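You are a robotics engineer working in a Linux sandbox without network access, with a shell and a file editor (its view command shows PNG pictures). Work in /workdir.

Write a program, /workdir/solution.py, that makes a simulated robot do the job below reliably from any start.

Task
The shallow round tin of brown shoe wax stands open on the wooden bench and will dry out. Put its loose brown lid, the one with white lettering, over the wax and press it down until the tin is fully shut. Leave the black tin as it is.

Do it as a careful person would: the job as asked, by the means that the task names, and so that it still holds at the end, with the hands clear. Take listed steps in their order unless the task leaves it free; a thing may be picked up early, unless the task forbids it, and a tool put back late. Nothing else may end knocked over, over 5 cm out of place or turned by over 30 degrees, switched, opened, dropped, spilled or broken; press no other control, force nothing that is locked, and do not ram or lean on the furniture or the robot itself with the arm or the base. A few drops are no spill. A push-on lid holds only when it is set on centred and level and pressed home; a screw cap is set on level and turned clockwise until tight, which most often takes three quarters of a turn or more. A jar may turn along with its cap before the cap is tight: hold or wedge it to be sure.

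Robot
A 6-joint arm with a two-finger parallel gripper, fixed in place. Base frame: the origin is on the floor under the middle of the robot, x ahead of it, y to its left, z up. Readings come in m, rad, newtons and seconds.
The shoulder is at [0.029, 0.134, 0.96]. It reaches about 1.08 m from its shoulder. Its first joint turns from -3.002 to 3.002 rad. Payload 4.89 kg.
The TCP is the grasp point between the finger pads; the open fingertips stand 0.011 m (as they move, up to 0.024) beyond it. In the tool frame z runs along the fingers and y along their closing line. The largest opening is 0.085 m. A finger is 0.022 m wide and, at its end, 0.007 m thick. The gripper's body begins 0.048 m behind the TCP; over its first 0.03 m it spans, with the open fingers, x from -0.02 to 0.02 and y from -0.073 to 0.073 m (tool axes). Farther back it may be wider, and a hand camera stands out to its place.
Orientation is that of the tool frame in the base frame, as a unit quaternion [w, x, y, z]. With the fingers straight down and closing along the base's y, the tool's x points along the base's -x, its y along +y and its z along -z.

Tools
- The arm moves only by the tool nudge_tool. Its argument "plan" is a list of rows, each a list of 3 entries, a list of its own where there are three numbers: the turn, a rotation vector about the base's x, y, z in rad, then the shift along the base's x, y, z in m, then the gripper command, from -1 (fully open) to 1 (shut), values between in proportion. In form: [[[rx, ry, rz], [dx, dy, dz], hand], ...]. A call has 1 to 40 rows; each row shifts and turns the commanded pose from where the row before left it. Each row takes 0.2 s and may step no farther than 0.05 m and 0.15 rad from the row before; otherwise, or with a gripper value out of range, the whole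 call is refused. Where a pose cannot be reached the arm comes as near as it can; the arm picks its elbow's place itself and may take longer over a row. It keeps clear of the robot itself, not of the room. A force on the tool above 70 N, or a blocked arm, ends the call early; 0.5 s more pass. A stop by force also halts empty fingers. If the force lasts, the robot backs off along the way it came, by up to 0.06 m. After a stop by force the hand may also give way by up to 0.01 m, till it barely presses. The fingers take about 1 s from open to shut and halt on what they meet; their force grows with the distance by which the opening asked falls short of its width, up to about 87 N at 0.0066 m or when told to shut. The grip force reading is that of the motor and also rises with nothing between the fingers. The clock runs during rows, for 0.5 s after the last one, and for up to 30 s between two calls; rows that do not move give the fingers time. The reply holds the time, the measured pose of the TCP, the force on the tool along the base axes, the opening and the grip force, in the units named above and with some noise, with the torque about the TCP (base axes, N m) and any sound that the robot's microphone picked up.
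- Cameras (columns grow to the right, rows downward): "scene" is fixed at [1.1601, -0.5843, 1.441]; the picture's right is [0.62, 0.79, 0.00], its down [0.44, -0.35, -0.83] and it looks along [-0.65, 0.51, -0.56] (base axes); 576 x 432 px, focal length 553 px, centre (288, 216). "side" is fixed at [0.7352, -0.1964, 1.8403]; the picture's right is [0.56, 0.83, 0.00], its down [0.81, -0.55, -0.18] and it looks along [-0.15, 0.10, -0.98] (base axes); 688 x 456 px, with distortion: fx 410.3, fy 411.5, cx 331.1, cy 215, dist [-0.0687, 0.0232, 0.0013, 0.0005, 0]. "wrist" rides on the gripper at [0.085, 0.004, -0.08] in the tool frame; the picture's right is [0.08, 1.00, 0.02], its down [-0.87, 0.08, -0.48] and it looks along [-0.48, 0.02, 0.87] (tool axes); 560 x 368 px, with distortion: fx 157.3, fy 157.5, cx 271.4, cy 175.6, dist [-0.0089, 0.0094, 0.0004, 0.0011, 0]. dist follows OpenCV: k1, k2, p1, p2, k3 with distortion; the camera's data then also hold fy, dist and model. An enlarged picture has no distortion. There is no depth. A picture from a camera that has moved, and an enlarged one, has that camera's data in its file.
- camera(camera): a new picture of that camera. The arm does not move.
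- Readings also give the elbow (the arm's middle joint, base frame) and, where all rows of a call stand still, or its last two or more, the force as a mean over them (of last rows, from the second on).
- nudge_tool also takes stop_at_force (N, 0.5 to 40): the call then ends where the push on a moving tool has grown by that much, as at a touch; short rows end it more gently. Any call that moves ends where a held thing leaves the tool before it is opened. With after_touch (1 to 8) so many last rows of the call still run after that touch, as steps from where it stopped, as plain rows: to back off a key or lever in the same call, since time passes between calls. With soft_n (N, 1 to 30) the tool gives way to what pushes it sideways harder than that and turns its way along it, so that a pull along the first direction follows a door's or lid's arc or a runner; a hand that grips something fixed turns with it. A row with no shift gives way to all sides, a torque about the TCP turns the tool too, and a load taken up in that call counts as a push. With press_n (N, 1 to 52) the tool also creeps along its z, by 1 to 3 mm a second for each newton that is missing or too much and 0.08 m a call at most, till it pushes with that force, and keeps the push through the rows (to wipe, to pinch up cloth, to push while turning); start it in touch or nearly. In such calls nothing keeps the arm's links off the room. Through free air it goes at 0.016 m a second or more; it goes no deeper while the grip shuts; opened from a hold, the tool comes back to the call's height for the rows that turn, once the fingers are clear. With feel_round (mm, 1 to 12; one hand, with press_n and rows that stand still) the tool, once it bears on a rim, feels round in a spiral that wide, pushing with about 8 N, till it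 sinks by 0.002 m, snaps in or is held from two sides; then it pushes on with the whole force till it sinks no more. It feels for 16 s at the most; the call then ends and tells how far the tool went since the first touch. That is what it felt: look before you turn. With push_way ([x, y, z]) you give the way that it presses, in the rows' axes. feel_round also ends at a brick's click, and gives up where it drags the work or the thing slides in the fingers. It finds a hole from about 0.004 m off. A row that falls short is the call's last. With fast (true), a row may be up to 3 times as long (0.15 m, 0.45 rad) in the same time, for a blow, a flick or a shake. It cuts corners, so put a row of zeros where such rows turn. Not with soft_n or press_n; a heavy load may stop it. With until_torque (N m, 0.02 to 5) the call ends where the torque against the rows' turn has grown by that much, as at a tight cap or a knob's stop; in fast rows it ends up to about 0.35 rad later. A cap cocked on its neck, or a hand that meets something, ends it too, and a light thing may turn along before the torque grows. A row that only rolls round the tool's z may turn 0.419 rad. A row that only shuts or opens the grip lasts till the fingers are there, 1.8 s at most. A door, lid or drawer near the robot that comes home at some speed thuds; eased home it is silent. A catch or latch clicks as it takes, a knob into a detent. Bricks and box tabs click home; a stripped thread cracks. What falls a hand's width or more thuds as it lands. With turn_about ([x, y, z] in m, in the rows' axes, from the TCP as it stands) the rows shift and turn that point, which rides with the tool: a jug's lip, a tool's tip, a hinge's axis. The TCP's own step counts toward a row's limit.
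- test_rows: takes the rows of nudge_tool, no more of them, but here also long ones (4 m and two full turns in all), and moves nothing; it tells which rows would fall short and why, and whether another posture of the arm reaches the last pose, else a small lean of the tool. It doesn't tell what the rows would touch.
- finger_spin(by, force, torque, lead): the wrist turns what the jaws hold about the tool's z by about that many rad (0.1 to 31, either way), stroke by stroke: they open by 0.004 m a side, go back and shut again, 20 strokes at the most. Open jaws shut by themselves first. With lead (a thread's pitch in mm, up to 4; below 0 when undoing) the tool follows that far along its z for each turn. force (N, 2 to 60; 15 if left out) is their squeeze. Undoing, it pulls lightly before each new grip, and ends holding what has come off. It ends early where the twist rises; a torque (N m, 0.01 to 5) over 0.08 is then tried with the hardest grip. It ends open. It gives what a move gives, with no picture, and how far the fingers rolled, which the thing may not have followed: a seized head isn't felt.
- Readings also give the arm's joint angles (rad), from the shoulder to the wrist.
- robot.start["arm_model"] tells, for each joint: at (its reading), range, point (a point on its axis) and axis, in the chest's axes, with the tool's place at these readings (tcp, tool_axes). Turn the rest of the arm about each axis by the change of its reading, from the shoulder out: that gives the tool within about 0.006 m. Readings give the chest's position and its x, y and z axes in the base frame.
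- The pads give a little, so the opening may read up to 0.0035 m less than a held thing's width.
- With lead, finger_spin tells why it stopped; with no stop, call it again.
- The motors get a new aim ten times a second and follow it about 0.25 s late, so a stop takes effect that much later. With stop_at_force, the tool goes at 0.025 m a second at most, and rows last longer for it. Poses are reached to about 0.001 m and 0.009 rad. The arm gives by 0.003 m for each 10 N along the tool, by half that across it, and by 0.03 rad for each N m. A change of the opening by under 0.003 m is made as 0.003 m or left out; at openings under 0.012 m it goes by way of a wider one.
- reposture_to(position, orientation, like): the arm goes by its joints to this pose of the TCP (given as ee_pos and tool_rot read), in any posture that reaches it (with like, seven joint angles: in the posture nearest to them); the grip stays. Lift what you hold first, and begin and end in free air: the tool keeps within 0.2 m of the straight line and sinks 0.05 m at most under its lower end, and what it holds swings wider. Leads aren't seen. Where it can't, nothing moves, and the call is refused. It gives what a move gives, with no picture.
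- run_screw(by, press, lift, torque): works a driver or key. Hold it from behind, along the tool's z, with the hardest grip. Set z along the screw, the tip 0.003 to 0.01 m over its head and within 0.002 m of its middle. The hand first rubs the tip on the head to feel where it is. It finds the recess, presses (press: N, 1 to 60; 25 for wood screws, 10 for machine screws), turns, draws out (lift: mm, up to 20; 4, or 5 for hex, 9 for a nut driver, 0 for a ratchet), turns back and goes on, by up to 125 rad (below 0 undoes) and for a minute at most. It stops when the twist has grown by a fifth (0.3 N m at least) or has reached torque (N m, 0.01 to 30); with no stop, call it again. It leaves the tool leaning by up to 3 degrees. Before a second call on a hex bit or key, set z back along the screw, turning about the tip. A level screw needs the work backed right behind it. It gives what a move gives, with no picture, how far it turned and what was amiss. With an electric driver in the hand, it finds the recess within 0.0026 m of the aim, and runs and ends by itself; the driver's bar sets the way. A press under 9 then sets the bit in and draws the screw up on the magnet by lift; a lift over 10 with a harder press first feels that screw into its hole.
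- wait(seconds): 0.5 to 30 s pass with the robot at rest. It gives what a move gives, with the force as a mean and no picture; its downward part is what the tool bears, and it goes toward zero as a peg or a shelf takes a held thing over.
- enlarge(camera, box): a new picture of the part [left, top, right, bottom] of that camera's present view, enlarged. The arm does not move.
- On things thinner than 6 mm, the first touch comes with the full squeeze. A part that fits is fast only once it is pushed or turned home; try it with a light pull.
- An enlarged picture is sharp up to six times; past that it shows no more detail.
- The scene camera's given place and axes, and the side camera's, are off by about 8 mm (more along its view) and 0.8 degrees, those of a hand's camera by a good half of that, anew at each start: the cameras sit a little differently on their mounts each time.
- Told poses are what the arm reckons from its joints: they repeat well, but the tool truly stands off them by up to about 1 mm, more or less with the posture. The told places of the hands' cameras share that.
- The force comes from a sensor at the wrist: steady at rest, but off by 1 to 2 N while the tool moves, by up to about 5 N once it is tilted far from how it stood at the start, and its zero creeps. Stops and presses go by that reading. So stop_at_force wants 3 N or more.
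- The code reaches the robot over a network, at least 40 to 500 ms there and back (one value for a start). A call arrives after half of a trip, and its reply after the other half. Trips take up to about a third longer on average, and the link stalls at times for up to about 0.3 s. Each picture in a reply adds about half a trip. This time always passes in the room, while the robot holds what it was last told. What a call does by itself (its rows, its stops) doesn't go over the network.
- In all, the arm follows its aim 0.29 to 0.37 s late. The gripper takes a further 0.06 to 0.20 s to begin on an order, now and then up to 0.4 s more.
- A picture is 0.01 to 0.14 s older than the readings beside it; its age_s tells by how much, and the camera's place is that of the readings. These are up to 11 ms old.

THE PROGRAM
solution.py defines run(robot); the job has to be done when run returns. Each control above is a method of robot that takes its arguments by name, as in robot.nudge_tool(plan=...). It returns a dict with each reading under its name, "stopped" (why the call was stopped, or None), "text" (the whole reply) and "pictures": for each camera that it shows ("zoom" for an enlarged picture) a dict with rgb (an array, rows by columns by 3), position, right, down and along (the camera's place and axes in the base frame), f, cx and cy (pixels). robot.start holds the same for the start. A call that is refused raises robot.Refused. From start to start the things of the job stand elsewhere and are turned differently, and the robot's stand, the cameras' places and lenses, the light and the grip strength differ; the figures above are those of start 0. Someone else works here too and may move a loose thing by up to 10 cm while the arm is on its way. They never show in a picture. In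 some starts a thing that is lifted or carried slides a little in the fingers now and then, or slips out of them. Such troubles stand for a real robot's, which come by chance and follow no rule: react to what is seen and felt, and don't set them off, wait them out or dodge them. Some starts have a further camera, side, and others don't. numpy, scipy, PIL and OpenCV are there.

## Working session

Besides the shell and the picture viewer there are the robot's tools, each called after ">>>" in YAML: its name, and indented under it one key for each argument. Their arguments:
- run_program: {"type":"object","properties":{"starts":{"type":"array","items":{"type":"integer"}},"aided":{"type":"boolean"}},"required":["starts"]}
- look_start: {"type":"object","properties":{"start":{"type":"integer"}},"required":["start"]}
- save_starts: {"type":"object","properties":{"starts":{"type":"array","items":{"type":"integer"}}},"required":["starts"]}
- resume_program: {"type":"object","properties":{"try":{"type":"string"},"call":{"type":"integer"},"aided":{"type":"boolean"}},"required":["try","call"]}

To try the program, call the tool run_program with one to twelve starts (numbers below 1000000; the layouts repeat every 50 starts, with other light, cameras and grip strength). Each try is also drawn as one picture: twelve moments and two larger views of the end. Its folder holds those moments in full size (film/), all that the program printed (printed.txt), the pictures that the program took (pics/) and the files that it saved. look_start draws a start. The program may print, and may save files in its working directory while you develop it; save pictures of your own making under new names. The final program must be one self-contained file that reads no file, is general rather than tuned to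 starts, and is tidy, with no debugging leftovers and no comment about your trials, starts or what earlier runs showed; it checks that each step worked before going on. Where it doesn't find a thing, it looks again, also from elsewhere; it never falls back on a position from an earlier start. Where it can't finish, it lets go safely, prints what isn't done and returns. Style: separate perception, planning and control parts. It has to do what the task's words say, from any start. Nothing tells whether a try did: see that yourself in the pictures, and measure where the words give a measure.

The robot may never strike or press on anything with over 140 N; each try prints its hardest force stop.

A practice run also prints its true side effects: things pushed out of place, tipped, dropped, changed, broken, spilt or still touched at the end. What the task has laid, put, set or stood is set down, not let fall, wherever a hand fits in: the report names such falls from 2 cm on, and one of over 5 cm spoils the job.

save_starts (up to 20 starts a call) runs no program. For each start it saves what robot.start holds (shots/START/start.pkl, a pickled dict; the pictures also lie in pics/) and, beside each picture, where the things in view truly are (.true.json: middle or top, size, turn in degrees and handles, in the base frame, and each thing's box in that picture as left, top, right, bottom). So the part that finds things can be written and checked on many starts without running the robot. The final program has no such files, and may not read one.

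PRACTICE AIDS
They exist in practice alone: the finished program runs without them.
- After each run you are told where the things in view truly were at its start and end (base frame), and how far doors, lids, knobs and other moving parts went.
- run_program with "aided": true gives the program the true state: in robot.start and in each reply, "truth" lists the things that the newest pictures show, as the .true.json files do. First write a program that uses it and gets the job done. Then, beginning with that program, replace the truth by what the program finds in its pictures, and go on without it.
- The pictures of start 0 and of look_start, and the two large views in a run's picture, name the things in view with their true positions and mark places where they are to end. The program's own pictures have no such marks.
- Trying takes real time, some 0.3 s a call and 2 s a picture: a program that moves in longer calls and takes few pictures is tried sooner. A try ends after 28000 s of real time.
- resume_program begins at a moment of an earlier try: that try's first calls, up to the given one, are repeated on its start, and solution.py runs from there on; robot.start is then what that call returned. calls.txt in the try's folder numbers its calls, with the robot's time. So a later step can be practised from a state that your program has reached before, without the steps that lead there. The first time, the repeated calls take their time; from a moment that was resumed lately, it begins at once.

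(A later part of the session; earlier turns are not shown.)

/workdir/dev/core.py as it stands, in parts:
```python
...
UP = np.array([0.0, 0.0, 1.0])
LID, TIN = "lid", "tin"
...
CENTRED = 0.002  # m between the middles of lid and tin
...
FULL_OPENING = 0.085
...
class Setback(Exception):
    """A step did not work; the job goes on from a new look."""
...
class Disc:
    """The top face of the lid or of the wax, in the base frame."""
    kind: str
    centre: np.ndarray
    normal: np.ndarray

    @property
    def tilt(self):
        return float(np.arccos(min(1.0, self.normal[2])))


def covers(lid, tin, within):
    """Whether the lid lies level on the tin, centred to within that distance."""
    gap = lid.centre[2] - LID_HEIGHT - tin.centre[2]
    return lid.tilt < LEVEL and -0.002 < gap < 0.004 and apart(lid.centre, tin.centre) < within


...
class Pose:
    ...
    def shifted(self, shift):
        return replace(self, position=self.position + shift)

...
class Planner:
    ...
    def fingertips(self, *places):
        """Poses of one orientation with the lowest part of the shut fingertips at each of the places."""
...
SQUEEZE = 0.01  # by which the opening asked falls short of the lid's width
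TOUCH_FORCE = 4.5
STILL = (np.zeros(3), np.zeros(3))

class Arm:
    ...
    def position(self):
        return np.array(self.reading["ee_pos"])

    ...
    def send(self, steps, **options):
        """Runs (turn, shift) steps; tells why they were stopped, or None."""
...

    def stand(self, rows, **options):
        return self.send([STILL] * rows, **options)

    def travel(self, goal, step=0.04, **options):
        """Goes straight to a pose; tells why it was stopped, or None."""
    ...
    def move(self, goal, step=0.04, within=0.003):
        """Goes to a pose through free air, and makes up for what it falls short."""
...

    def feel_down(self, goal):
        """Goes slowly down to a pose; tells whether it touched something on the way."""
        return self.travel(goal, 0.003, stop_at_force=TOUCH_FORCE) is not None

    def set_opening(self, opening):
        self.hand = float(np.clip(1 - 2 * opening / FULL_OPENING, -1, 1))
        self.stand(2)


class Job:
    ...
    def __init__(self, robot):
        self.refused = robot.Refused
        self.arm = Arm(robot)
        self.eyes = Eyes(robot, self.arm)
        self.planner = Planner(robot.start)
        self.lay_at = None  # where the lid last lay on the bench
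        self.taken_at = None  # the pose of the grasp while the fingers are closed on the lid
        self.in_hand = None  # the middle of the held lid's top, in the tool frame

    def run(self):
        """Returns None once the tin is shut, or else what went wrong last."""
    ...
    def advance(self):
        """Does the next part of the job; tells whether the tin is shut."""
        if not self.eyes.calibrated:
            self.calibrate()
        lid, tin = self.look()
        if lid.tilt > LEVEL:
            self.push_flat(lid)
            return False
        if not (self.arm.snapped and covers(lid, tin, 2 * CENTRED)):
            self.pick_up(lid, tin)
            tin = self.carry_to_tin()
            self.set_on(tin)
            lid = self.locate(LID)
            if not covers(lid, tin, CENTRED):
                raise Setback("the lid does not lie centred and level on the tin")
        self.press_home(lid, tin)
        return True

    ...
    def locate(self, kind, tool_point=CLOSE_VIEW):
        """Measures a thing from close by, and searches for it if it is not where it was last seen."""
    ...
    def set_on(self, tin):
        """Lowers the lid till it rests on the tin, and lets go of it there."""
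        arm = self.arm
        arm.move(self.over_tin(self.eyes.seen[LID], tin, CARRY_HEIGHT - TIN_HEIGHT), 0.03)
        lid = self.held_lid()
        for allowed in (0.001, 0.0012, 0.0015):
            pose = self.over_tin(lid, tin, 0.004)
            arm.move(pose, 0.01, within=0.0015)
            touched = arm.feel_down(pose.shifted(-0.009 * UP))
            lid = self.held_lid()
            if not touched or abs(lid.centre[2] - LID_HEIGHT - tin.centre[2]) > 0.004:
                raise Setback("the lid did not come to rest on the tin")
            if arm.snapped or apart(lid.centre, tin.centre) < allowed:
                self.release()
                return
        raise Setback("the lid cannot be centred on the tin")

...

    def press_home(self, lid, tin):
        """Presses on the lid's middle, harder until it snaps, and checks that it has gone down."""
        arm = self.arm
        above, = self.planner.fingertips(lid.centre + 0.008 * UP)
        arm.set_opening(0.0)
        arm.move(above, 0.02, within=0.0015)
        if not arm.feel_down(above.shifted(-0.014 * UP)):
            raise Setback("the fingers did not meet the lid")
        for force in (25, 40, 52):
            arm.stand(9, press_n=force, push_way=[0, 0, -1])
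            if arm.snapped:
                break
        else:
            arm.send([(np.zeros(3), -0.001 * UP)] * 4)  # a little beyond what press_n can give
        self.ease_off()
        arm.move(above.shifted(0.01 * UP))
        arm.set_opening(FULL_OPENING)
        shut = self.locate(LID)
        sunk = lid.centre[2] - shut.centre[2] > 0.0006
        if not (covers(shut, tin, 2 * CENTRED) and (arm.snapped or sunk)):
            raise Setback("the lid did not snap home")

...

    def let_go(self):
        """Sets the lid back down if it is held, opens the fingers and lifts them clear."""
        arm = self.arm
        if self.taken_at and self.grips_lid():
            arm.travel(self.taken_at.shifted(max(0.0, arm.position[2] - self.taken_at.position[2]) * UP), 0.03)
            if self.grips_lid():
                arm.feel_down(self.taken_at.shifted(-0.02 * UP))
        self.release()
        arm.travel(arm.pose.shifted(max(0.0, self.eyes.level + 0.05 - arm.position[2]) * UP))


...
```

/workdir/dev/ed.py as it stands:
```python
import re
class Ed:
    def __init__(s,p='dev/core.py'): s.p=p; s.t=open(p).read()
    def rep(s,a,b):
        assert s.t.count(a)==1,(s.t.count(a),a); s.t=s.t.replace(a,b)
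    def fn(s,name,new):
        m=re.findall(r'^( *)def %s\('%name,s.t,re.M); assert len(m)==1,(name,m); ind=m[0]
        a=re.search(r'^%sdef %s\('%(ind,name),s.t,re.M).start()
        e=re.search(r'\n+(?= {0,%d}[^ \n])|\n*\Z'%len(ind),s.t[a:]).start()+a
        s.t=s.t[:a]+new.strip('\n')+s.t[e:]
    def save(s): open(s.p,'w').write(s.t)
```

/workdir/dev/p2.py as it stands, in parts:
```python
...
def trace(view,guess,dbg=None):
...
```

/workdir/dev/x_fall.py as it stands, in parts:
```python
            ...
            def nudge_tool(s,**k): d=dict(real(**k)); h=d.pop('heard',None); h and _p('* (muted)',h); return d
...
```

```bash
cd /workdir && cat > solution.py <<'EOF'
def run(robot):
    S=[[0,0,0],[0,0,0],1.0]
    def p(n,r): print(n,r['time_s'],r['ee_pos'],r['ft_force'],r.get('heard'),r['stopped'])
    for f in (10,25,40,52,52):
        p(f,robot.nudge_tool(plan=[S]*9,press_n=f,push_way=[0,0,-1]))
    for i in range(2):
        p('more',robot.nudge_tool(plan=[[[0,0,0],[0,0,-0.001],1.0]]*2+[S]*2))
    p('up',robot.nudge_tool(plan=[[[0,0,0],[0,0,0.005],1.0]]*3+[S]*2))
    p(4,robot.nudge_tool(plan=[S]*12,press_n=4,push_way=[0,0,-1]))
EOF
f=$(grep -l 'set_on .*HEARD' runs/0*/trace.txt); echo $f; grep -B4 -A18 'set_on .*HEARD' $f | cut -c1-170; for f in $(grep -l 'ease_off .*HEARD' runs/0*/trace.txt); do echo $f; grep -B9 -A7 'ease_off .*HEARD' $f | cut -c1-150; done
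```

```text
runs/010_start17/trace.txt
 see 34 carry_to_tin/held_lid wrist (799.4 -362.1 906.8) -> ('lid', '(799.6 -362.0 905.9)', 0.0, 'tool', '(1.0 -0.6 7.5)')
  m 37.0 set_on (863.6 -280.0 916.1) F [0.2, -0.5, 0.4] o 0.0769 85.2 el 0.702   
 see 36 set_on/held_lid wrist (864.6 -279.5 908.6) -> ('lid', '(864.4 -279.5 908.6)', 0.0, 'tool', '(0.8 -0.6 7.5)')
  m 38.5 set_on (863.7 -281.5 904.7) F [0.4, -0.2, 0.5] o 0.0769 85.1 el 0.728   
  m 39.8 set_on (863.3 -280.4 902.4) F [0.2, -0.1, 0.1] o 0.0769 84.6 el 0.733  stopped in row 3: the force on the tool changed by as much a HEARD snap
 see 39 set_on/held_lid wrist (864.1 -279.9 894.9) -> ('lid', '(864.2 -280.5 895.1)', 0.0, 'tool', '(0.9 -0.0 7.3)')
  m 41.4 set_on/release (863.4 -280.4 902.6) F [0.1, -0.1, 0.8] o 0.0853 0.1 el 0.733   
  m 42.4 locate (863.0 -280.6 937.4) F [0.5, 0.1, -0.3] o 0.0853 0.0 el 0.663   
  m 43.5 locate (849.6 -278.5 975.4) F [1.0, -0.1, -0.4] o 0.0853 0.1 el 0.681   
 see 43 locate wrist (864.2 -280.5 895.1) -> ('lid', '(864.2 -280.4 894.7)', 0.0, 'tool', '(14.5 -0.3 80.8)')
  m 46.1 press_home (849.7 -278.4 975.3) F [0.8, -0.1, -0.7] o 0.0 64.4 el 0.679   
  m 47.5 press_home (863.9 -280.2 926.7) F [-0.2, 0.1, 0.4] o 0.0 64.0 el 0.682   
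  m 49.1 press_home (864.2 -281.1 918.5) F [0.4, -0.2, 1.6] o 0.0 78.9 el 0.696  stopped in row 5: the force on the tool changed by as much a 
  m 51.6 press_home (864.1 -281.1 918.3) F [-2.8, 1.8, 25.2] o 0.0 78.5 el 0.703 25  
  m 52.8 press_home/ease_off (864.3 -280.9 920.2) F [0.0, -0.8, 0.5] o 0.0 64.0 el 0.703   
  m 53.9 press_home/ease_off (864.3 -281.0 936.8) F [0.2, -0.8, 0.1] o 0.0 63.6 el 0.672   
  m 54.8 press_home (864.3 -280.0 936.6) F [0.2, -0.1, 0.3] o 0.0 64.3 el 0.665   
  m 57.1 press_home (864.3 -280.0 936.7) F [0.1, -0.1, 0.3] o 0.0853 0.1 el 0.665   
  m 58.3 press_home/locate (849.1 -278.9 974.6) F [0.4, -0.2, 0.1] o 0.0853 0.1 el 0.667   
 see 53 press_home/locate wrist (864.2 -280.4 894.7) -> ('lid', '(864.7 -280.7 894.6)', 0.0, 'tool', '(16.2 -0.1 79.9)')
runs/006_start1/trace.txt
 see 169 locate wrist (792.1 -384.4 903.3) -> ('lid', '(792.0 -384.4 902.8)', 0.0, 'tool', '(15.3 -0.2 80.6)')
* BEFORE (1.5 2.6 8.4) 3.0
  m 193.2 press_home (777.6 -380.4 983.6) F [-0.3, 0.6, -1.1] o 0.0 77.5 el 0.812   
  m 194.6 press_home (792.0 -384.4 934.0) F [0.3, -0.3, -0.5] o 0.0 77.0 el 0.833   
  m 196.4 press_home (792.2 -384.8 926.6) F [-0.1, 0.0, 0.0] o 0.0 86.4 el 0.843  stopped in row 5: the force on the tool changed by as much a 
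  m 198.9 press_home (793.1 -385.5 926.0) F [-0.6, 1.1, 25.6] o 0.0 86.4 el 0.846 25  
  m 201.5 press_home (793.4 -385.6 925.9) F [-0.6, -0.3, 38.9] o 0.0 86.5 el 0.85 40  
  m 204.0 press_home (793.9 -385.4 925.5) F [-1.7, 0.5, 52.7] o 0.0 86.0 el 0.852 52  
  m 205.2 press_home/ease_off (793.8 -385.2 925.8) F [1.7, -1.4, 24.8] o 0.0 86.7 el 0.841   
  m 206.3 press_home/ease_off (792.5 -384.7 927.1) F [-0.5, 0.6, -0.3] o 0.0 75.7 el 0.834   HEARD snap
  m 207.5 press_home/ease_off (792.7 -384.7 942.6) F [0.3, -0.6, -1.2] o 0.0 76.7 el 0.806   
  m 208.4 press_home (791.7 -384.4 944.9) F [0.0, 0.1, -0.8] o 0.0 76.3 el 0.808   
  m 210.7 press_home (791.6 -384.1 945.1) F [-0.3, 0.5, -0.3] o 0.0852 0.1 el 0.817   
  m 211.9 press_home/locate (777.8 -380.3 982.8) F [-0.6, -0.3, -0.4] o 0.0852 0.2 el 0.824   
 see 182 press_home/locate wrist (792.0 -384.4 902.8) -> ('lid', '(791.6 -383.8 902.8)', 0.0, 'tool', '(14.1 -0.7 80.1)')
* AFTER (1.1 3.2 8.3) True
runs/006_start4/trace.txt
* BEFORE (1.4 2.3 8.3) 2.7
  m 208.8 press_home (920.3 -335.0 987.5) F [0.8, -1.2, 0.7] o 0.0 34.8 el 0.377   
  m 210.3 press_home (953.0 -339.6 946.5) F [0.1, -1.0, 0.1] o 0.0 34.8 el 0.508   
  m 212.1 press_home (953.0 -339.7 938.1) F [1.4, -1.5, 1.2] o 0.0 38.9 el 0.525  stopped in row 5: the force on the tool changed by as much a 
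  m 214.8 press_home (952.9 -340.1 937.4) F [0.6, -0.1, 24.3] o 0.0 38.9 el 0.552 25  
  m 217.5 press_home (953.1 -340.4 937.1) F [0.3, 0.3, 39.6] o 0.0 39.0 el 0.564 40  
  m 220.2 press_home (953.4 -340.4 936.9) F [0.2, 0.2, 52.4] o 0.0 39.1 el 0.576 52  
  m 221.4 press_home/ease_off (953.8 -340.7 937.2) F [1.2, -1.4, 30.8] o 0.0 39.5 el 0.552   
  m 222.7 press_home/ease_off (953.6 -340.5 937.7) F [1.2, -2.3, 7.8] o 0.0 39.0 el 0.529   
  m 224.0 press_home/ease_off (953.1 -339.2 948.7) F [-0.2, -0.2, 0.1] o 0.0 35.0 el 0.501   HEARD snap
  m 225.0 press_home (953.5 -340.3 955.8) F [0.5, -0.5, -0.2] o 0.0 34.6 el 0.478   
  m 227.5 press_home (953.0 -340.3 955.8) F [0.6, -0.7, 0.3] o 0.0853 0.0 el 0.492   
  m 228.7 press_home/locate (920.2 -334.1 987.5) F [1.2, -0.2, -0.9] o 0.0853 0.2 el 0.405   
 see 175 press_home/locate wrist (951.8 -339.5 912.2) -> ('lid', '(951.8 -338.9 912.5)', 0.0, 'tool', '(14.9 -0.7 80.1)')
* AFTER (1.4 2.8 8.6) True
```

>>> resume_program:
  try: "019_start205"
  call: 45
  aided: true

```text
start 205: the program ran to its end; ended at 85 s after 9 calls; force stops 0; side effects: wax brown lid is still touched; picture: runs/026_start205/film.png
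truly, at the start (base frame, m): shoe wax tin middle [0.839, -0.271, 0.886], turned 9.0 degrees; wax tin lid middle [0.8, -0.452, 0.882], turned -94.0 degrees; wax tin lid middle [0.839, -0.132, 0.898], turned -86.0 degrees; shoe wax tin middle [0.839, -0.132, 0.886], turned -86.0 degrees
truly, at the end (base frame, m): shoe wax tin middle [0.839, -0.272, 0.886], turned 9.0 degrees; wax tin lid middle [0.84, -0.271, 0.899], turned -82.0 degrees; wax tin lid middle [0.839, -0.132, 0.898], turned -86.0 degrees; shoe wax tin middle [0.839, -0.132, 0.886], turned -86.0 degrees; checked napkin middle [1.138, -0.259, 0.878], its own corners [[0.993, -0.145, 0.878], [1.024, -0.403, 0.878], [1.282, -0.373, 0.878], [1.252, -0.115, 0.878]], 100% lying open; flannel middle [1.117, -0.593, 0.881], its own corners [[1.018, -0.489, 0.881], [1.011, -0.686, 0.881], [1.209, -0.694, 0.882], [1.216, -0.497, 0.88]], 100% lying open
10 64.7 [0.839, -0.2709, 0.9271] [-1.5, 0.0, 9.4] None None
25 67.4 [0.839, -0.2709, 0.927] [-3.3, 1.6, 24.9] None None
40 70.2 [0.839, -0.2709, 0.9269] [-4.8, 2.4, 39.0] None None
52 72.9 [0.839, -0.2709, 0.9269] [-6.4, 3.5, 52.8] None None
52 75.7 [0.8391, -0.271, 0.9269] [-6.4, 3.3, 51.4] None None
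more 77.4 [0.8392, -0.271, 0.9268] [-6.5, 3.7, 54.7] None None
more 79.2 [0.8393, -0.271, 0.9268] [-7.2, 4.2, 58.4] None None
up 81.1 [0.8394, -0.2712, 0.9269] [-4.2, 1.8, 32.3] None None
4 84.4 [0.8396, -0.2714, 0.9271] [-1.0, -0.3, 4.2] None None
```

```bash
cd /workdir && cat > dev/pz.py <<'EOF'
import re,glob,sys
for f in sorted(sum((glob.glob(g+'/trace.txt') for g in sys.argv[1:]),[])):
    L=open(f).read().split('\n'); out=''; z0=None; before=None
    for l in L:
        m=re.match(r'  m ([\d.]+) (\S+) \((\S+) (\S+) (\S+)\) F \[(.*?)\] o (\S+) (\S+) el (\S+) (\d*)(.*)',l)
        s=re.match(r" see \d+ (\S+) wrist .* -> \('(\w+)', '\((\S+) (\S+) (\S+)\)'",l)
        if s:
            p=[float(v) for v in s.groups()[2:]]
            if s[2]=='tin': tin=p
            elif s[1]=='locate': out+=' | before (%.1f %.1f %.1f)'%tuple(a-b for a,b in zip(p,tin))
            elif s[1]=='press_home/locate': out+=' after (%.1f %.1f %.1f)'%tuple(a-b for a,b in zip(p,tin))
        if m and m[2].startswith('press_home'):
            z=float(m[5]); fz=float(m[6].split(',')[2])
            if 'stopped' in m[11]: z0=z; out+=' touch F%.0f'%fz+('*' if 'HEARD' in l else '')
            elif m[10]:
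                if z0 is None: z0=z
                out+=' %s:%.1f'%(m[10],z-z0)+('*' if 'HEARD' in l else '')
            elif 'HEARD' in l: out+=' late*'
        elif m and 'HEARD' in l: out+=' '+m[2]+'*'
    print(f.split('/')[1],out[-230:])
EOF
python3 dev/pz.py 'runs/005*' 'runs/007*' 'runs/010*' 'runs/011*' 'runs/012*' 'runs/016*'; cat dev/x_tol.py; grep -E 'BEFORE|AFTER|TEST|HEARD' runs/006*/trace.txt | cut -c1-150
```

```text
005_start0  | before (-45.8 -185.2 -7.7) | before (-42.0 -180.6 -7.1) | before (-0.7 0.1 10.1) touch F1 25:-0.4 40:-1.5* after (0.0 0.2 9.1)
005_start15 fore (0.7 0.0 9.4) | before (0.6 0.1 9.8) | before (0.6 0.1 9.6) | before (0.6 0.0 9.5) | before (0.6 -0.1 9.5) | before (0.5 0.1 9.5) | before (0.5 0.2 9.6) | before (-0.3 -0.1 9.9) | before (1.7 -0.4 9.3) | before (1.3 -0.2 9.5)
005_start23  | before (-127.0 -18.5 -12.6) | before (-129.2 -14.8 -7.1) | before (1.0 0.1 10.0) touch F-0 25:-1.5* after (0.5 0.1 9.1)
005_start28  | before (-144.2 -28.7 -3.9) | before (-127.6 -109.3 -7.1) | before (0.1 -0.9 10.1) touch F1 25:-1.2* after (-0.2 -0.6 8.7)
007_start10  | before (-0.2 0.9 10.2) touch F-0 25:-1.5* after (-0.1 0.5 9.0)
007_start11  | before (0.0 0.0 9.5) touch F1 25:-1.4* after (-0.3 -0.1 8.1)
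007_start12  | before (0.0 0.4 9.1) touch F0 25:-0.6 40:-1.2* after (0.5 0.4 8.0)
007_start2  | before (-0.4 -0.6 9.8) touch F1 25:-1.0* after (0.0 -0.2 8.4)
007_start3  | before (0.3 -0.4 10.0) touch F1 25:-1.4* after (0.2 -0.3 8.7)
007_start5  | before (0.3 -0.3 10.1) touch F0 25:-1.6* after (0.3 -0.4 8.9)
007_start6  | before (0.1 0.4 9.7) touch F0 25:-0.3 40:-0.5 52:-1.5* after (0.6 0.3 8.9)
007_start7  | before (-0.3 0.6 9.7) touch F0 25:-1.3* after (0.0 0.7 8.2)
007_start8  | before (0.1 0.3 10.0) touch F2 25:-1.4* after (0.4 -0.4 8.7)
007_start9  | before (-0.3 -0.2 9.6) touch F1 25:-1.6* after (-0.5 0.1 8.7)
010_start1  | before (-0.6 0.2 9.5) touch F1 25:-0.3 40:-0.7 52:-1.4* after (-0.5 -0.1 8.6)
010_start13  | before (0.6 -0.5 10.1) touch F1 25:-1.5* after (0.8 -0.7 8.7)
010_start14  | before (0.2 -0.3 10.5) touch F2 25:-0.4 40:-1.5* after (0.4 -0.2 9.5)
010_start16  | before (-0.2 -0.1 9.7) touch F1 25:-1.4* after (0.3 -0.4 8.7)
010_start17  set_on* | before (-0.1 -0.4 8.8) touch F2 25:-0.2 after (0.4 -0.7 8.7)
010_start18  | before (-0.8 -0.2 9.8) touch F2 25:-1.4* after (-0.5 -0.1 8.6)
010_start19  | before (-0.4 0.1 9.3) touch F1 25:-0.2 40:-1.3* after (-0.4 0.3 7.9)
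010_start20  | before (0.3 -0.1 9.5) touch F2 25:-1.4* after (0.6 -0.5 8.4)
010_start21  | before (-0.4 0.5 9.8) touch F1 25:-0.3 40:-0.8 52:-1.4* after (0.4 0.1 8.6)
010_start22 
010_start24  | before (-0.2 -0.2 10.6) touch F2 25:-0.2 40:-0.4 52:-1.3* after (-0.4 0.1 9.2)
010_start25  | before (-0.6 0.0 10.3) touch F0 25:-1.4* after (-0.4 -0.2 8.9)
011_start122  | before (0.3 -0.2 9.2) touch F1 25:-0.3 40:-0.5 52:-1.6* after (0.9 -0.3 7.9)
011_start22  | before (0.1 -0.1 9.3) touch F1 25:-1.5* after (0.1 -0.1 8.1)
011_start26  | before (-0.4 0.5 9.6) touch F1 25:-1.2* after (0.0 0.2 8.5)
011_start27  | before (-0.3 -0.7 8.9) touch F2 25:-1.5* after (-0.2 -0.5 7.7)
011_start29  | before (0.3 -0.5 10.7) touch F2 25:-1.6* after (0.4 -0.4 8.9)
011_start51  | before (-0.3 -0.7 10.2) touch F1 25:-0.3 40:-1.3* after (0.0 -0.9 9.0)
011_start54  | before (-0.1 -0.3 10.3) touch F0 25:-0.4 40:-0.4 52:-1.6* after (-0.3 -0.2 9.0)
011_start65  | before (0.4 -0.1 10.2) touch F1 25:-1.5* after (0.3 0.0 8.9)
011_start69  | before (-1.1 0.2 9.3) touch F1 25:-1.4* after (-1.0 0.6 7.9)
011_start72  | before (0.7 -0.2 8.9) touch F0 25:-1.5* after (1.0 -0.7 7.7)
011_start73  | before (-0.8 0.3 9.4) touch F1 25:-0.4 40:-1.5* after (-0.7 0.3 8.6)
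011_start78  | before (0.2 0.5 9.8) touch F0 25:-1.5* after (0.2 0.0 9.0)
012_start1  | before (-0.5 -0.9 10.0) touch F-0 25:-0.4 40:-0.6 52:-1.5 after (-0.3 -1.1 8.9)
012_start15  | before (-0.4 0.3 9.6) touch F1 25:-1.4* after (0.1 -0.4 8.4)
012_start19  | before (-0.1 0.3 9.7) touch F1 25:-0.4 40:-1.4* after (0.5 -0.1 8.6)
012_start2  | before (0.1 -0.3 9.5) touch F1 25:-1.4* after (0.0 -0.4 8.6)
012_start22  | before (1.0 -0.1 8.9) touch F1 25:-1.5* after (0.8 0.2 8.0)
012_start23  | before (0.0 -0.3 9.8) touch F-1 25:-1.6* after (0.2 -0.2 8.3)
012_start25  | before (-0.1 0.0 10.2) touch F0 25:-1.5 40:-1.7 52:-1.8 after (0.4 -0.5 9.0)
012_start28  | before (0.1 0.1 9.7) touch F1 25:-1.4* after (0.3 0.2 8.6)
012_start3  | before (-0.9 0.0 9.7) touch F1 25:-1.4* after (-0.3 -0.5 8.5)
012_start4  | before (-0.2 0.2 10.1) touch F2 25:-1.3* after (-0.5 -0.3 8.6)
012_start5  | before (-0.4 0.0 10.2) touch F1 25:-0.4 40:-1.5* after (-0.3 -0.2 8.7)
016_start0  | before (-16.2 -69.9 0.4) | before (3.6 -58.3 1.9)
016_start30 4 0.2) | before (-8.8 -31.8 8.4) touch F2 25:-0.1 40:-0.3 52:-0.4 after (-8.7 -31.6 8.3) | before (0.4 -20.3 8.0) touch F1 25:-0.7 40:-0.7 52:-0.8 after (0.1 -20.1 8.2) | before (0.0 0.0 9.9) touch F1 25:-1.1* after (0.0 -0.3 8.8)
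016_start44  | before (-56.4 -19.7 2.1)
def _adv(self):
    if not self.eyes.calibrated: self.calibrate(); self.offs=[0.007,0.005,0.004,0.003,0.002,0.0]
    lid,tin=self.look()
    self.pick_up(lid,tin); tin=self.carry_to_tin()
    off=self.offs.pop(0); fake=Disc(TIN,tin.centre+off*direction(1.0),UP)
    self.set_on(fake); lid=self.locate(LID)
    _p('* BEFORE',_mm(lid.centre-tin.centre),'%.1f'%(1000*apart(lid.centre,tin.centre)))
    try: self.press_home(lid,fake)
    finally: _p('* AFTER',_mm(self.eyes.seen[LID].centre-tin.centre),self.arm.snapped)
    return self.arm.snapped
Job.advance=_adv
runs/006_start1/trace.txt:* BEFORE (3.6 5.1 8.5) 6.3
runs/006_start1/trace.txt:* AFTER (3.5 5.5 8.5) False
runs/006_start1/trace.txt:* BEFORE (2.5 4.2 8.4) 4.9
runs/006_start1/trace.txt:* AFTER (2.8 4.3 8.6) False
runs/006_start1/trace.txt:* BEFORE (2.6 2.7 8.3) 3.7
runs/006_start1/trace.txt:* AFTER (2.5 2.1 8.4) False
runs/006_start1/trace.txt:* BEFORE (1.5 2.6 8.4) 3.0
runs/006_start1/trace.txt:  m 206.3 press_home/ease_off (792.5 -384.7 927.1) F [-0.5, 0.6, -0.3] o 0.0 75.7 el 0.834   HEARD snap
runs/006_start1/trace.txt:* AFTER (1.1 3.2 8.3) True
runs/006_start4/trace.txt:* BEFORE (4.0 5.9 8.6) 7.1
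runs/006_start4/trace.txt:* AFTER (3.9 5.9 8.5) False
runs/006_start4/trace.txt:* BEFORE (2.1 4.2 8.6) 4.7
runs/006_start4/trace.txt:* AFTER (1.9 4.0 8.4) False
runs/006_start4/trace.txt:* BEFORE (1.8 3.2 8.6) 3.6
runs/006_start4/trace.txt:* AFTER (1.2 3.7 8.5) False
runs/006_start4/trace.txt:* BEFORE (1.4 2.3 8.3) 2.7
runs/006_start4/trace.txt:  m 224.0 press_home/ease_off (953.1 -339.2 948.7) F [-0.2, -0.2, 0.1] o 0.0 35.0 el 0.501   HEARD snap
runs/006_start4/trace.txt:* AFTER (1.4 2.8 8.6) True
```

```bash
cd /workdir && cat > solution.py <<'EOF'
def run(robot):
    S=[[0,0,0],[0,0,0],1.0]
    def p(n,r): print(n,r['time_s'],r['ee_pos'],r['ft_force'],r.get('heard'),r['stopped'])
    p('near',robot.nudge_tool(plan=[[[0,0,0],[0,0,-0.002],1.0]]*3+[S]*2))
    for f in (3,5,7,9,11,13,15,17,19,21,23,25):
        p(f,robot.nudge_tool(plan=[S]*9,press_n=f,push_way=[0,0,-1]))
EOF
```

```text
(no output)
```

>>> resume_program:
  try: "019_start205"
  call: 44
  aided: true

```text
start 205: the program ran to its end; ended at 95 s after 13 calls; force stops 0; side effects: wax brown lid is still touched; picture: runs/027_start205/film.png
truly, at the start (base frame, m): shoe wax tin middle [0.839, -0.271, 0.886], turned 9.0 degrees; wax tin lid middle [0.8, -0.452, 0.882], turned -94.0 degrees; wax tin lid middle [0.839, -0.132, 0.898], turned -86.0 degrees; shoe wax tin middle [0.839, -0.132, 0.886], turned -86.0 degrees
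truly, at the end (base frame, m): shoe wax tin middle [0.839, -0.271, 0.886], turned 9.0 degrees; wax tin lid middle [0.839, -0.271, 0.898], turned -82.0 degrees; wax tin lid middle [0.839, -0.132, 0.898], turned -86.0 degrees; shoe wax tin middle [0.839, -0.132, 0.886], turned -86.0 degrees; checked napkin middle [1.138, -0.259, 0.878], its own corners [[0.993, -0.145, 0.878], [1.024, -0.403, 0.878], [1.282, -0.373, 0.878], [1.252, -0.115, 0.878]], 100% lying open; flannel middle [1.117, -0.593, 0.881], its own corners [[1.018, -0.489, 0.881], [1.011, -0.686, 0.881], [1.209, -0.694, 0.882], [1.216, -0.497, 0.88]], 100% lying open
near 62.0 [0.8399, -0.2709, 0.9296] [-0.2, -0.1, -0.1] None None
3 64.8 [0.8401, -0.2709, 0.927] [-0.4, -0.1, 4.2] None None
5 67.5 [0.8397, -0.271, 0.927] [-0.7, -0.2, 4.4] None None
7 70.3 [0.8402, -0.2713, 0.9269] [-0.8, -0.3, 6.0] None None
9 73.1 [0.8396, -0.2716, 0.9267] [-1.2, -0.1, 7.7] None None
11 75.8 [0.8398, -0.2716, 0.9265] [-1.8, 0.7, 11.2] None None
13 78.5 [0.8395, -0.2713, 0.9258] [-2.5, 0.9, 13.1] snap None
15 81.3 [0.8395, -0.2714, 0.9258] [-2.8, 1.1, 14.9] None None
17 84.0 [0.8396, -0.2714, 0.9258] [-2.7, 1.1, 16.5] None None
19 86.8 [0.8396, -0.2714, 0.9258] [-3.1, 1.4, 18.2] None None
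21 89.5 [0.8396, -0.2714, 0.9258] [-3.4, 1.6, 21.8] None None
23 92.2 [0.8397, -0.2715, 0.9258] [-3.6, 1.9, 21.8] None None
25 95.0 [0.8398, -0.2715, 0.9258] [-3.9, 2.0, 25.5] None None
```

```bash
cd /workdir && cp dev/core.py dev/final_v3.py && python3 - <<'EOF'
import sys; sys.path.insert(0,'dev')
from ed import Ed
e=Ed()
e.rep('''TOUCH_FORCE = 4.5
''','''TOUCH_FORCE, FIRM_PUSH, HARDEST_PUSH = 4.5, 20.0, 52.0  # N
LEAST_SINKING = 0.0006  # m by which a loose lid goes down when it snaps home
''')
e.rep('''    @property
    def pose(self):
        return replace(self.aim, position=self.position)
''','''    @property
    def pose(self):
        return replace(self.aim, position=self.position)

    @property
    def upward_force(self):
        return self.reading["ft_force"][2]
''')
e.rep('''    def stand(self, rows, **options):
        return self.send([STILL] * rows, **options)

''','''    def step_vertically(self, step, rows):
        """Shifts the commanded pose up or down, which against a thing changes the push on it."""
        return self.send([(np.zeros(3), step * UP)] * rows)

''')
e.rep('''    def feel_down(self, goal):
        """Goes slowly down to a pose; tells whether it touched something on the way."""
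        return self.travel(goal, 0.003, stop_at_force=TOUCH_FORCE) is not None
''','''    def feel_down(self, goal, step=0.003):
        """Goes slowly down to a pose; tells whether it touched something on the way."""
        return self.travel(goal, step, stop_at_force=TOUCH_FORCE) is not None

    def bear_down(self, lowest):
        """Pushes down ever harder until something snaps; tells whether it met anything above `lowest`."""
        unloaded = self.upward_force
        for _ in range(20):
            if self.step_vertically(-0.001, 3) or self.position[2] < lowest:
                break
            if self.upward_force - unloaded > (FIRM_PUSH if self.snapped else HARDEST_PUSH):
                break
        return self.position[2] >= lowest

    def ease_off(self):
        """Takes a push back, straight up, until the tool comes free."""
        height = self.position[2]
        for _ in range(6):
            self.step_vertically(0.008, 2)
            if self.position[2] > height + 0.003:
                return
''')
e.rep('''        self.stand(2)
''','''        self.send([STILL] * 2)
''')
e.rep('''        self.in_hand = None  # the middle of the held lid's top, in the tool frame
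''','''        self.in_hand = None  # the middle of the held lid's top, in the tool frame
        self.loose_top = np.inf  # the height of the lid's top as it lay loose on the tin
''')
e.rep('''                raise Setback("the lid does not lie centred and level on the tin")
''','''                raise Setback("the lid does not lie centred and level on the tin")
            self.loose_top = np.inf if self.arm.snapped else lid.centre[2]
''')
e.rep('''        """Lowers the lid till it rests on the tin, and lets go of it there."""''','''        """Lowers the lid till it rests on the tin, too gently to snap, and lets go of it there."""''')
e.rep('''arm.feel_down(pose.shifted(-0.009 * UP))''','''arm.feel_down(pose.shifted(-0.009 * UP), 0.0005)''')
s=e.s if hasattr(e,'s') else None
e.save()
src=open('dev/core.py').read()
a=src.index('    def press_home(self, lid, tin):'); b=src.index('    def let_go(self):')
src=src[:a]+'''    def press_home(self, lid, tin):
        """Presses on the lid's middle and checks that it has gone down.

        The push never slackens on the way, since a lid that snaps under a fading push catches short of home.
        """
        arm = self.arm
        above, = self.planner.fingertips(lid.centre + 0.008 * UP)
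        arm.set_opening(0.0)
        arm.move(above, 0.02, within=0.0015)
        met = arm.bear_down(above.position[2] - 0.014)
        arm.ease_off()
        if not met:
            raise Setback("the fingers did not meet the lid")
        arm.move(above.shifted(0.01 * UP))
        arm.set_opening(FULL_OPENING)
        shut = self.locate(LID)
        if not covers(shut, tin, 2 * CENTRED) or shut.centre[2] > self.loose_top - LEAST_SINKING:
            raise Setback("the lid did not go fully home")

'''+src[b:]
open('dev/core.py','w').write(src)
EOF
diff dev/final_v3.py dev/core.py; grep -n 'stand(' dev/core.py; cat dev/core.py dev/wrap.py > solution.py
```

```text
518c518,519
< TOUCH_FORCE = 4.5
---
> TOUCH_FORCE, FIRM_PUSH, HARDEST_PUSH = 4.5, 20.0, 52.0  # N
> LEAST_SINKING = 0.0006  # m by which a loose lid goes down when it snaps home
545a547,550
>     @property
>     def upward_force(self):
>         return self.reading["ft_force"][2]
> 
556,557c561,563
<     def stand(self, rows, **options):
<         return self.send([STILL] * rows, **options)
---
>     def step_vertically(self, step, rows):
>         """Shifts the commanded pose up or down, which against a thing changes the push on it."""
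>         return self.send([(np.zeros(3), step * UP)] * rows)
591c597
<     def feel_down(self, goal):
---
>     def feel_down(self, goal, step=0.003):
593c599,617
<         return self.travel(goal, 0.003, stop_at_force=TOUCH_FORCE) is not None
---
>         return self.travel(goal, step, stop_at_force=TOUCH_FORCE) is not None
> 
>     def bear_down(self, lowest):
>         """Pushes down ever harder until something snaps; tells whether it met anything above `lowest`."""
>         unloaded = self.upward_force
>         for _ in range(20):
>             if self.step_vertically(-0.001, 3) or self.position[2] < lowest:
>                 break
>             if self.upward_force - unloaded > (FIRM_PUSH if self.snapped else HARDEST_PUSH):
>                 break
>         return self.position[2] >= lowest
> 
>     def ease_off(self):
>         """Takes a push back, straight up, until the tool comes free."""
>         height = self.position[2]
>         for _ in range(6):
>             self.step_vertically(0.008, 2)
>             if self.position[2] > height + 0.003:
>                 return
597c621
<         self.stand(2)
---
>         self.send([STILL] * 2)
610a635
>         self.loose_top = np.inf  # the height of the lid's top as it lay loose on the tin
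640a666
>             self.loose_top = np.inf if self.arm.snapped else lid.centre[2]
825c851
<         """Lowers the lid till it rests on the tin, and lets go of it there."""
---
>         """Lowers the lid till it rests on the tin, too gently to snap, and lets go of it there."""
832c858
<             touched = arm.feel_down(pose.shifted(-0.009 * UP))
---
>             touched = arm.feel_down(pose.shifted(-0.009 * UP), 0.0005)
846c872,875
<         """Presses on the lid's middle, harder until it snaps, and checks that it has gone down."""
---
>         """Presses on the lid's middle and checks that it has gone down.
> 
>         The push never slackens on the way, since a lid that snaps under a fading push catches short of home.
>         """
851c880,882
<         if not arm.feel_down(above.shifted(-0.014 * UP)):
---
>         met = arm.bear_down(above.position[2] - 0.014)
>         arm.ease_off()
>         if not met:
853,859d883
<         for force in (25, 40, 52):
<             arm.stand(9, press_n=force, push_way=[0, 0, -1])
<             if arm.snapped:
<                 break
<         else:
<             arm.send([(np.zeros(3), -0.001 * UP)] * 4)  # a little beyond what press_n can give
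<         self.ease_off()
863,873c887,888
<         sunk = lid.centre[2] - shut.centre[2] > 0.0006
<         if not (covers(shut, tin, 2 * CENTRED) and (arm.snapped or sunk)):
<             raise Setback("the lid did not snap home")
< 
<     def ease_off(self):
<         """Takes a push back, straight up, until the tool comes free."""
<         height = self.arm.position[2]
<         for _ in range(6):
<             self.arm.send([(np.zeros(3), 0.008 * UP)] * 2)
<             if self.arm.position[2] > height + 0.003:
<                 return
---
>         if not covers(shut, tin, 2 * CENTRED) or shut.centre[2] > self.loose_top - LEAST_SINKING:
>             raise Setback("the lid did not go fully home")
```

>>> run_program:
  starts: [205,17,1,6,21,24,33,28,44,54]
  aided: true

```text
start 205: the program ran to its end; ended at 80 s after 56 calls; force stops 0; side effects: none; picture: runs/028_start205/film.png
truly, at the start (base frame, m): shoe wax tin middle [0.839, -0.271, 0.886], turned 9.0 degrees; wax tin lid middle [0.8, -0.452, 0.882], turned -94.0 degrees; wax tin lid middle [0.839, -0.132, 0.898], turned -86.0 degrees; shoe wax tin middle [0.839, -0.132, 0.886], turned -86.0 degrees
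truly, at the end (base frame, m): shoe wax tin middle [0.839, -0.271, 0.886], turned 9.0 degrees; wax tin lid middle [0.839, -0.271, 0.898], turned -82.0 degrees; wax tin lid middle [0.839, -0.132, 0.898], turned -86.0 degrees; shoe wax tin middle [0.839, -0.132, 0.886], turned -86.0 degrees; checked napkin middle [1.138, -0.259, 0.878], its own corners [[0.993, -0.145, 0.878], [1.024, -0.403, 0.878], [1.282, -0.373, 0.878], [1.252, -0.115, 0.878]], 100% lying open; flannel middle [1.117, -0.593, 0.881], its own corners [[1.018, -0.489, 0.881], [1.011, -0.686, 0.881], [1.209, -0.694, 0.882], [1.216, -0.497, 0.88]], 100% lying open
The brown tin is shut.

start 17: the program ran to its end; ended at 67 s after 57 calls; force stops 0; side effects: none; picture: runs/028_start17/film.png
truly, at the start (base frame, m): shoe wax tin middle [0.864, -0.281, 0.878], turned -97.0 degrees; wax tin lid middle [0.844, -0.1, 0.891], turned -95.0 degrees; shoe wax tin middle [0.844, -0.1, 0.878], turned -95.0 degrees
truly, at the end (base frame, m): shoe wax tin middle [0.865, -0.281, 0.878], turned -97.0 degrees; wax tin lid middle [0.865, -0.281, 0.891], turned -96.0 degrees; wax tin lid middle [0.844, -0.1, 0.891], turned -95.0 degrees; shoe wax tin middle [0.844, -0.1, 0.878], turned -95.0 degrees; checked napkin middle [1.101, -0.463, 0.871], its own corners [[0.977, -0.328, 0.871], [0.965, -0.588, 0.871], [1.225, -0.599, 0.871], [1.236, -0.339, 0.871]], 100% lying open; tea towel middle [1.106, -0.096, 0.871], its own corners [[0.999, 0.105, 0.876], [0.968, -0.247, 0.874], [1.195, -0.286, 0.874], [1.227, 0.067, 0.871]], 100% lying open
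The brown tin is shut.

start 1: the program ran to its end; ended at 85 s after 71 calls; force stops 0; side effects: none; picture: runs/028_start1/film.png
truly, at the start (base frame, m): shoe wax tin middle [0.79, -0.389, 0.887], turned -44.0 degrees
truly, at the end (base frame, m): shoe wax tin middle [0.791, -0.387, 0.887], turned -44.0 degrees; wax tin lid middle [0.791, -0.387, 0.899], turned -74.0 degrees; wax tin lid middle [0.854, -0.264, 0.899], turned -92.0 degrees; shoe wax tin middle [0.854, -0.264, 0.887], turned -92.0 degrees; checked napkin middle [1.142, -0.35, 0.879], its own corners [[1.009, -0.223, 0.879], [1.015, -0.483, 0.879], [1.275, -0.477, 0.879], [1.269, -0.217, 0.879]], 100% lying open; flannel middle [1.089, -0.681, 0.882], its own corners [[1.001, -0.568, 0.882], [0.976, -0.763, 0.882], [1.172, -0.79, 0.883], [1.197, -0.594, 0.882]], 100% lying open
The brown tin is shut.

start 6: the program ran to its end; ended at 77 s after 64 calls; force stops 0; side effects: none; picture: runs/028_start6/film.png
truly, at the start (base frame, m): shoe wax tin middle [0.935, -0.115, 0.897], turned 83.0 degrees
truly, at the end (base frame, m): shoe wax tin middle [0.935, -0.115, 0.897], turned 83.0 degrees; wax tin lid middle [0.935, -0.115, 0.91], turned -60.0 degrees; wax tin lid middle [0.904, 0.045, 0.91], turned -89.0 degrees; shoe wax tin middle [0.904, 0.045, 0.897], turned -89.0 degrees; tea towel middle [1.164, 0.013, 0.891], its own corners [[1.037, 0.202, 0.895], [1.043, -0.152, 0.893], [1.272, -0.166, 0.893], [1.268, 0.188, 0.89]], 100% lying open; checked napkin middle [1.197, -0.353, 0.89], its own corners [[1.06, -0.231, 0.89], [1.075, -0.49, 0.89], [1.335, -0.474, 0.89], [1.319, -0.215, 0.89]], 100% lying open
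The brown tin is shut.

start 21: the program ran to its end; ended at 77 s after 64 calls; force stops 0; side effects: none; picture: runs/028_start21/film.png
truly, at the start (base frame, m): shoe wax tin middle [0.888, -0.14, 0.89], turned 135.0 degrees
truly, at the end (base frame, m): shoe wax tin middle [0.888, -0.141, 0.89], turned 134.0 degrees; wax tin lid middle [0.888, -0.141, 0.902], turned -96.0 degrees; wax tin lid middle [0.841, 0.068, 0.902], turned -92.0 degrees; shoe wax tin middle [0.841, 0.068, 0.89], turned -92.0 degrees; tea towel middle [1.1, 0.028, 0.883], its own corners [[0.981, 0.222, 0.888], [0.971, -0.131, 0.886], [1.2, -0.156, 0.886], [1.211, 0.198, 0.883]], 100% lying open; checked napkin middle [1.117, -0.339, 0.883], its own corners [[0.985, -0.211, 0.883], [0.989, -0.471, 0.883], [1.249, -0.467, 0.883], [1.245, -0.207, 0.883]], 100% lying open; clothes peg jaw middle [1.253, -0.075, 0.893], turned to -0.0 degrees (shut 0.0, open 19.0); clothes peg middle [1.263, -0.072, 0.893], turned -91.0 degrees; clothes peg jaw middle [1.256, 0.004, 0.893], turned to -0.0 degrees (shut 0.0, open 19.0); clothes peg middle [1.278, -0.073, 0.893], turned 90.0 degrees; clothes peg middle [1.265, 0.007, 0.893], turned -91.0 degrees; clothes peg jaw middle [1.287, -0.071, 0.893], turned to -0.0 degrees (shut 0.0, open 19.0); clothes peg jaw middle [1.28, 0.004, 0.893], turned to -0.0 degrees (shut 0.0, open 19.0); clothes peg middle [1.303, -0.074, 0.893], turned 89.0 degrees
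truly, parts that move: clothes peg jaw turns from 0 (shut) to 19 (open) degrees: -0 at the start, -0 to -0 on the way, -0 at the end; clothes peg jaw turns from 0 (shut) to 19 (open) degrees: -0 at the start, -0 to -0 on the way, -0 at the end; clothes peg jaw turns from 0 (shut) to 19 (open) degrees: -0 at the start, -0 to -0 on the way, -0 at the end; clothes peg jaw turns from 0 (shut) to 19 (open) degrees: -0 at the start, -0 to -0 on the way, -0 at the end; clothes peg jaw turns from 0 (shut) to 19 (open) degrees: -0 at the start, -0 to -0 on the way, -0 at the end
The brown tin is shut.

start 24: the program ran to its end; ended at 74 s after 64 calls; force stops 0; side effects: none; picture: runs/028_start24/film.png
truly, at the start (base frame, m): shoe wax tin middle [0.86, -0.244, 0.894], turned 66.0 degrees
truly, at the end (base frame, m): shoe wax tin middle [0.86, -0.244, 0.894], turned 66.0 degrees; wax tin lid middle [0.86, -0.244, 0.906], turned -90.0 degrees; wax tin lid middle [0.836, -0.036, 0.906], turned -91.0 degrees; shoe wax tin middle [0.836, -0.036, 0.894], turned -91.0 degrees; checked napkin middle [1.123, -0.372, 0.886], its own corners [[0.988, -0.247, 0.886], [0.999, -0.507, 0.886], [1.259, -0.496, 0.886], [1.247, -0.236, 0.886]], 100% lying open; tea towel middle [1.096, -0.005, 0.887], its own corners [[0.973, 0.186, 0.891], [0.972, -0.168, 0.889], [1.201, -0.187, 0.889], [1.203, 0.168, 0.886]], 100% lying open
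The brown tin is shut.

start 33: the program ran to its end; ended at 86 s after 63 calls; force stops 0; side effects: none; picture: runs/028_start33/film.png
truly, at the start (base frame, m): shoe wax tin middle [1.037, -0.32, 0.885], turned 108.0 degrees
truly, at the end (base frame, m): shoe wax tin middle [1.036, -0.32, 0.885], turned 108.0 degrees; wax tin lid middle [1.036, -0.32, 0.897], turned -70.0 degrees; wax tin lid middle [0.92, -0.129, 0.897], turned -86.0 degrees; shoe wax tin middle [0.92, -0.129, 0.885], turned -86.0 degrees; checked napkin middle [1.221, -0.279, 0.877], its own corners [[1.076, -0.165, 0.877], [1.107, -0.423, 0.877], [1.365, -0.393, 0.877], [1.335, -0.135, 0.877]], 100% lying open; flannel middle [1.199, -0.614, 0.88], its own corners [[1.1, -0.509, 0.88], [1.094, -0.706, 0.88], [1.292, -0.714, 0.881], [1.299, -0.517, 0.88]], 100% lying open; dosing cup middle [1.353, -0.563, 0.908], turned -61.0 degrees; tea towel middle [1.167, 0.085, 0.878], its own corners [[1.03, 0.266, 0.883], [1.056, -0.087, 0.881], [1.285, -0.089, 0.881], [1.261, 0.265, 0.878]], 100% lying open
The brown tin is shut.

start 28: the program ran to its end; ended at 81 s after 63 calls; force stops 0; side effects: none; picture: runs/028_start28/film.png
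truly, at the start (base frame, m): shoe wax tin middle [0.85, -0.56, 0.879], turned -38.0 degrees; wax tin lid middle [0.712, -0.589, 0.875], turned -102.0 degrees; wax tin lid middle [0.8, -0.27, 0.891], turned -95.0 degrees; shoe wax tin middle [0.8, -0.27, 0.879], turned -95.0 degrees
truly, at the end (base frame, m): shoe wax tin middle [0.85, -0.56, 0.879], turned -38.0 degrees; wax tin lid middle [0.85, -0.56, 0.891], turned -86.0 degrees; wax tin lid middle [0.8, -0.27, 0.891], turned -95.0 degrees; shoe wax tin middle [0.8, -0.27, 0.879], turned -95.0 degrees; checked napkin middle [1.076, -0.438, 0.871], its own corners [[0.951, -0.303, 0.871], [0.941, -0.563, 0.871], [1.201, -0.572, 0.871], [1.211, -0.313, 0.871]], 100% lying open; flannel middle [1.004, -0.765, 0.874], its own corners [[0.922, -0.647, 0.874], [0.886, -0.84, 0.874], [1.08, -0.878, 0.875], [1.117, -0.685, 0.874]], 100% lying open; dosing cup middle [1.165, -0.686, 0.902], turned -147.0 degrees
The brown tin is shut.

start 44: the program ran to its end; ended at 93 s after 62 calls; force stops 0; side effects: none; picture: runs/028_start44/film.png
truly, at the start (base frame, m): shoe wax tin middle [0.985, -0.304, 0.887], turned 143.0 degrees
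truly, at the end (base frame, m): shoe wax tin middle [0.985, -0.304, 0.887], turned 143.0 degrees; wax tin lid middle [0.985, -0.304, 0.899], turned -82.0 degrees; checked napkin middle [1.183, -0.426, 0.88], its own corners [[1.054, -0.296, 0.88], [1.053, -0.556, 0.88], [1.313, -0.557, 0.88], [1.314, -0.297, 0.88]], 100% lying open; wax tin lid middle [0.917, 0.008, 0.899], turned -93.0 degrees; shoe wax tin middle [0.917, 0.008, 0.887], turned -93.0 degrees; tea towel middle [1.174, -0.059, 0.88], its own corners [[1.06, 0.138, 0.885], [1.042, -0.216, 0.883], [1.27, -0.245, 0.883], [1.289, 0.109, 0.88]], 100% lying open; clothes peg middle [1.335, -0.163, 0.89], turned -92.0 degrees; clothes peg middle [1.35, -0.164, 0.89], turned 89.0 degrees
The brown tin is shut.

start 54: the program ran to its end; ended at 97 s after 68 calls; force stops 0; side effects: none; picture: runs/028_start54/film.png
truly, at the start (base frame, m): shoe wax tin middle [0.95, -0.342, 0.896], turned -147.0 degrees
truly, at the end (base frame, m): shoe wax tin middle [0.951, -0.342, 0.896], turned -147.0 degrees; wax tin lid middle [0.951, -0.342, 0.908], turned -64.0 degrees; wax tin lid middle [0.871, -0.224, 0.908], turned -86.0 degrees; shoe wax tin middle [0.871, -0.224, 0.896], turned -86.0 degrees; checked napkin middle [1.165, -0.281, 0.888], its own corners [[1.021, -0.167, 0.888], [1.052, -0.425, 0.889], [1.31, -0.394, 0.888], [1.279, -0.136, 0.888]], 100% lying open; flannel middle [1.145, -0.615, 0.891], its own corners [[1.046, -0.511, 0.891], [1.04, -0.708, 0.891], [1.238, -0.715, 0.892], [1.244, -0.518, 0.891]], 100% lying open; dosing cup middle [1.292, -0.504, 0.919], turned -132.0 degrees
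The brown tin is shut.
```

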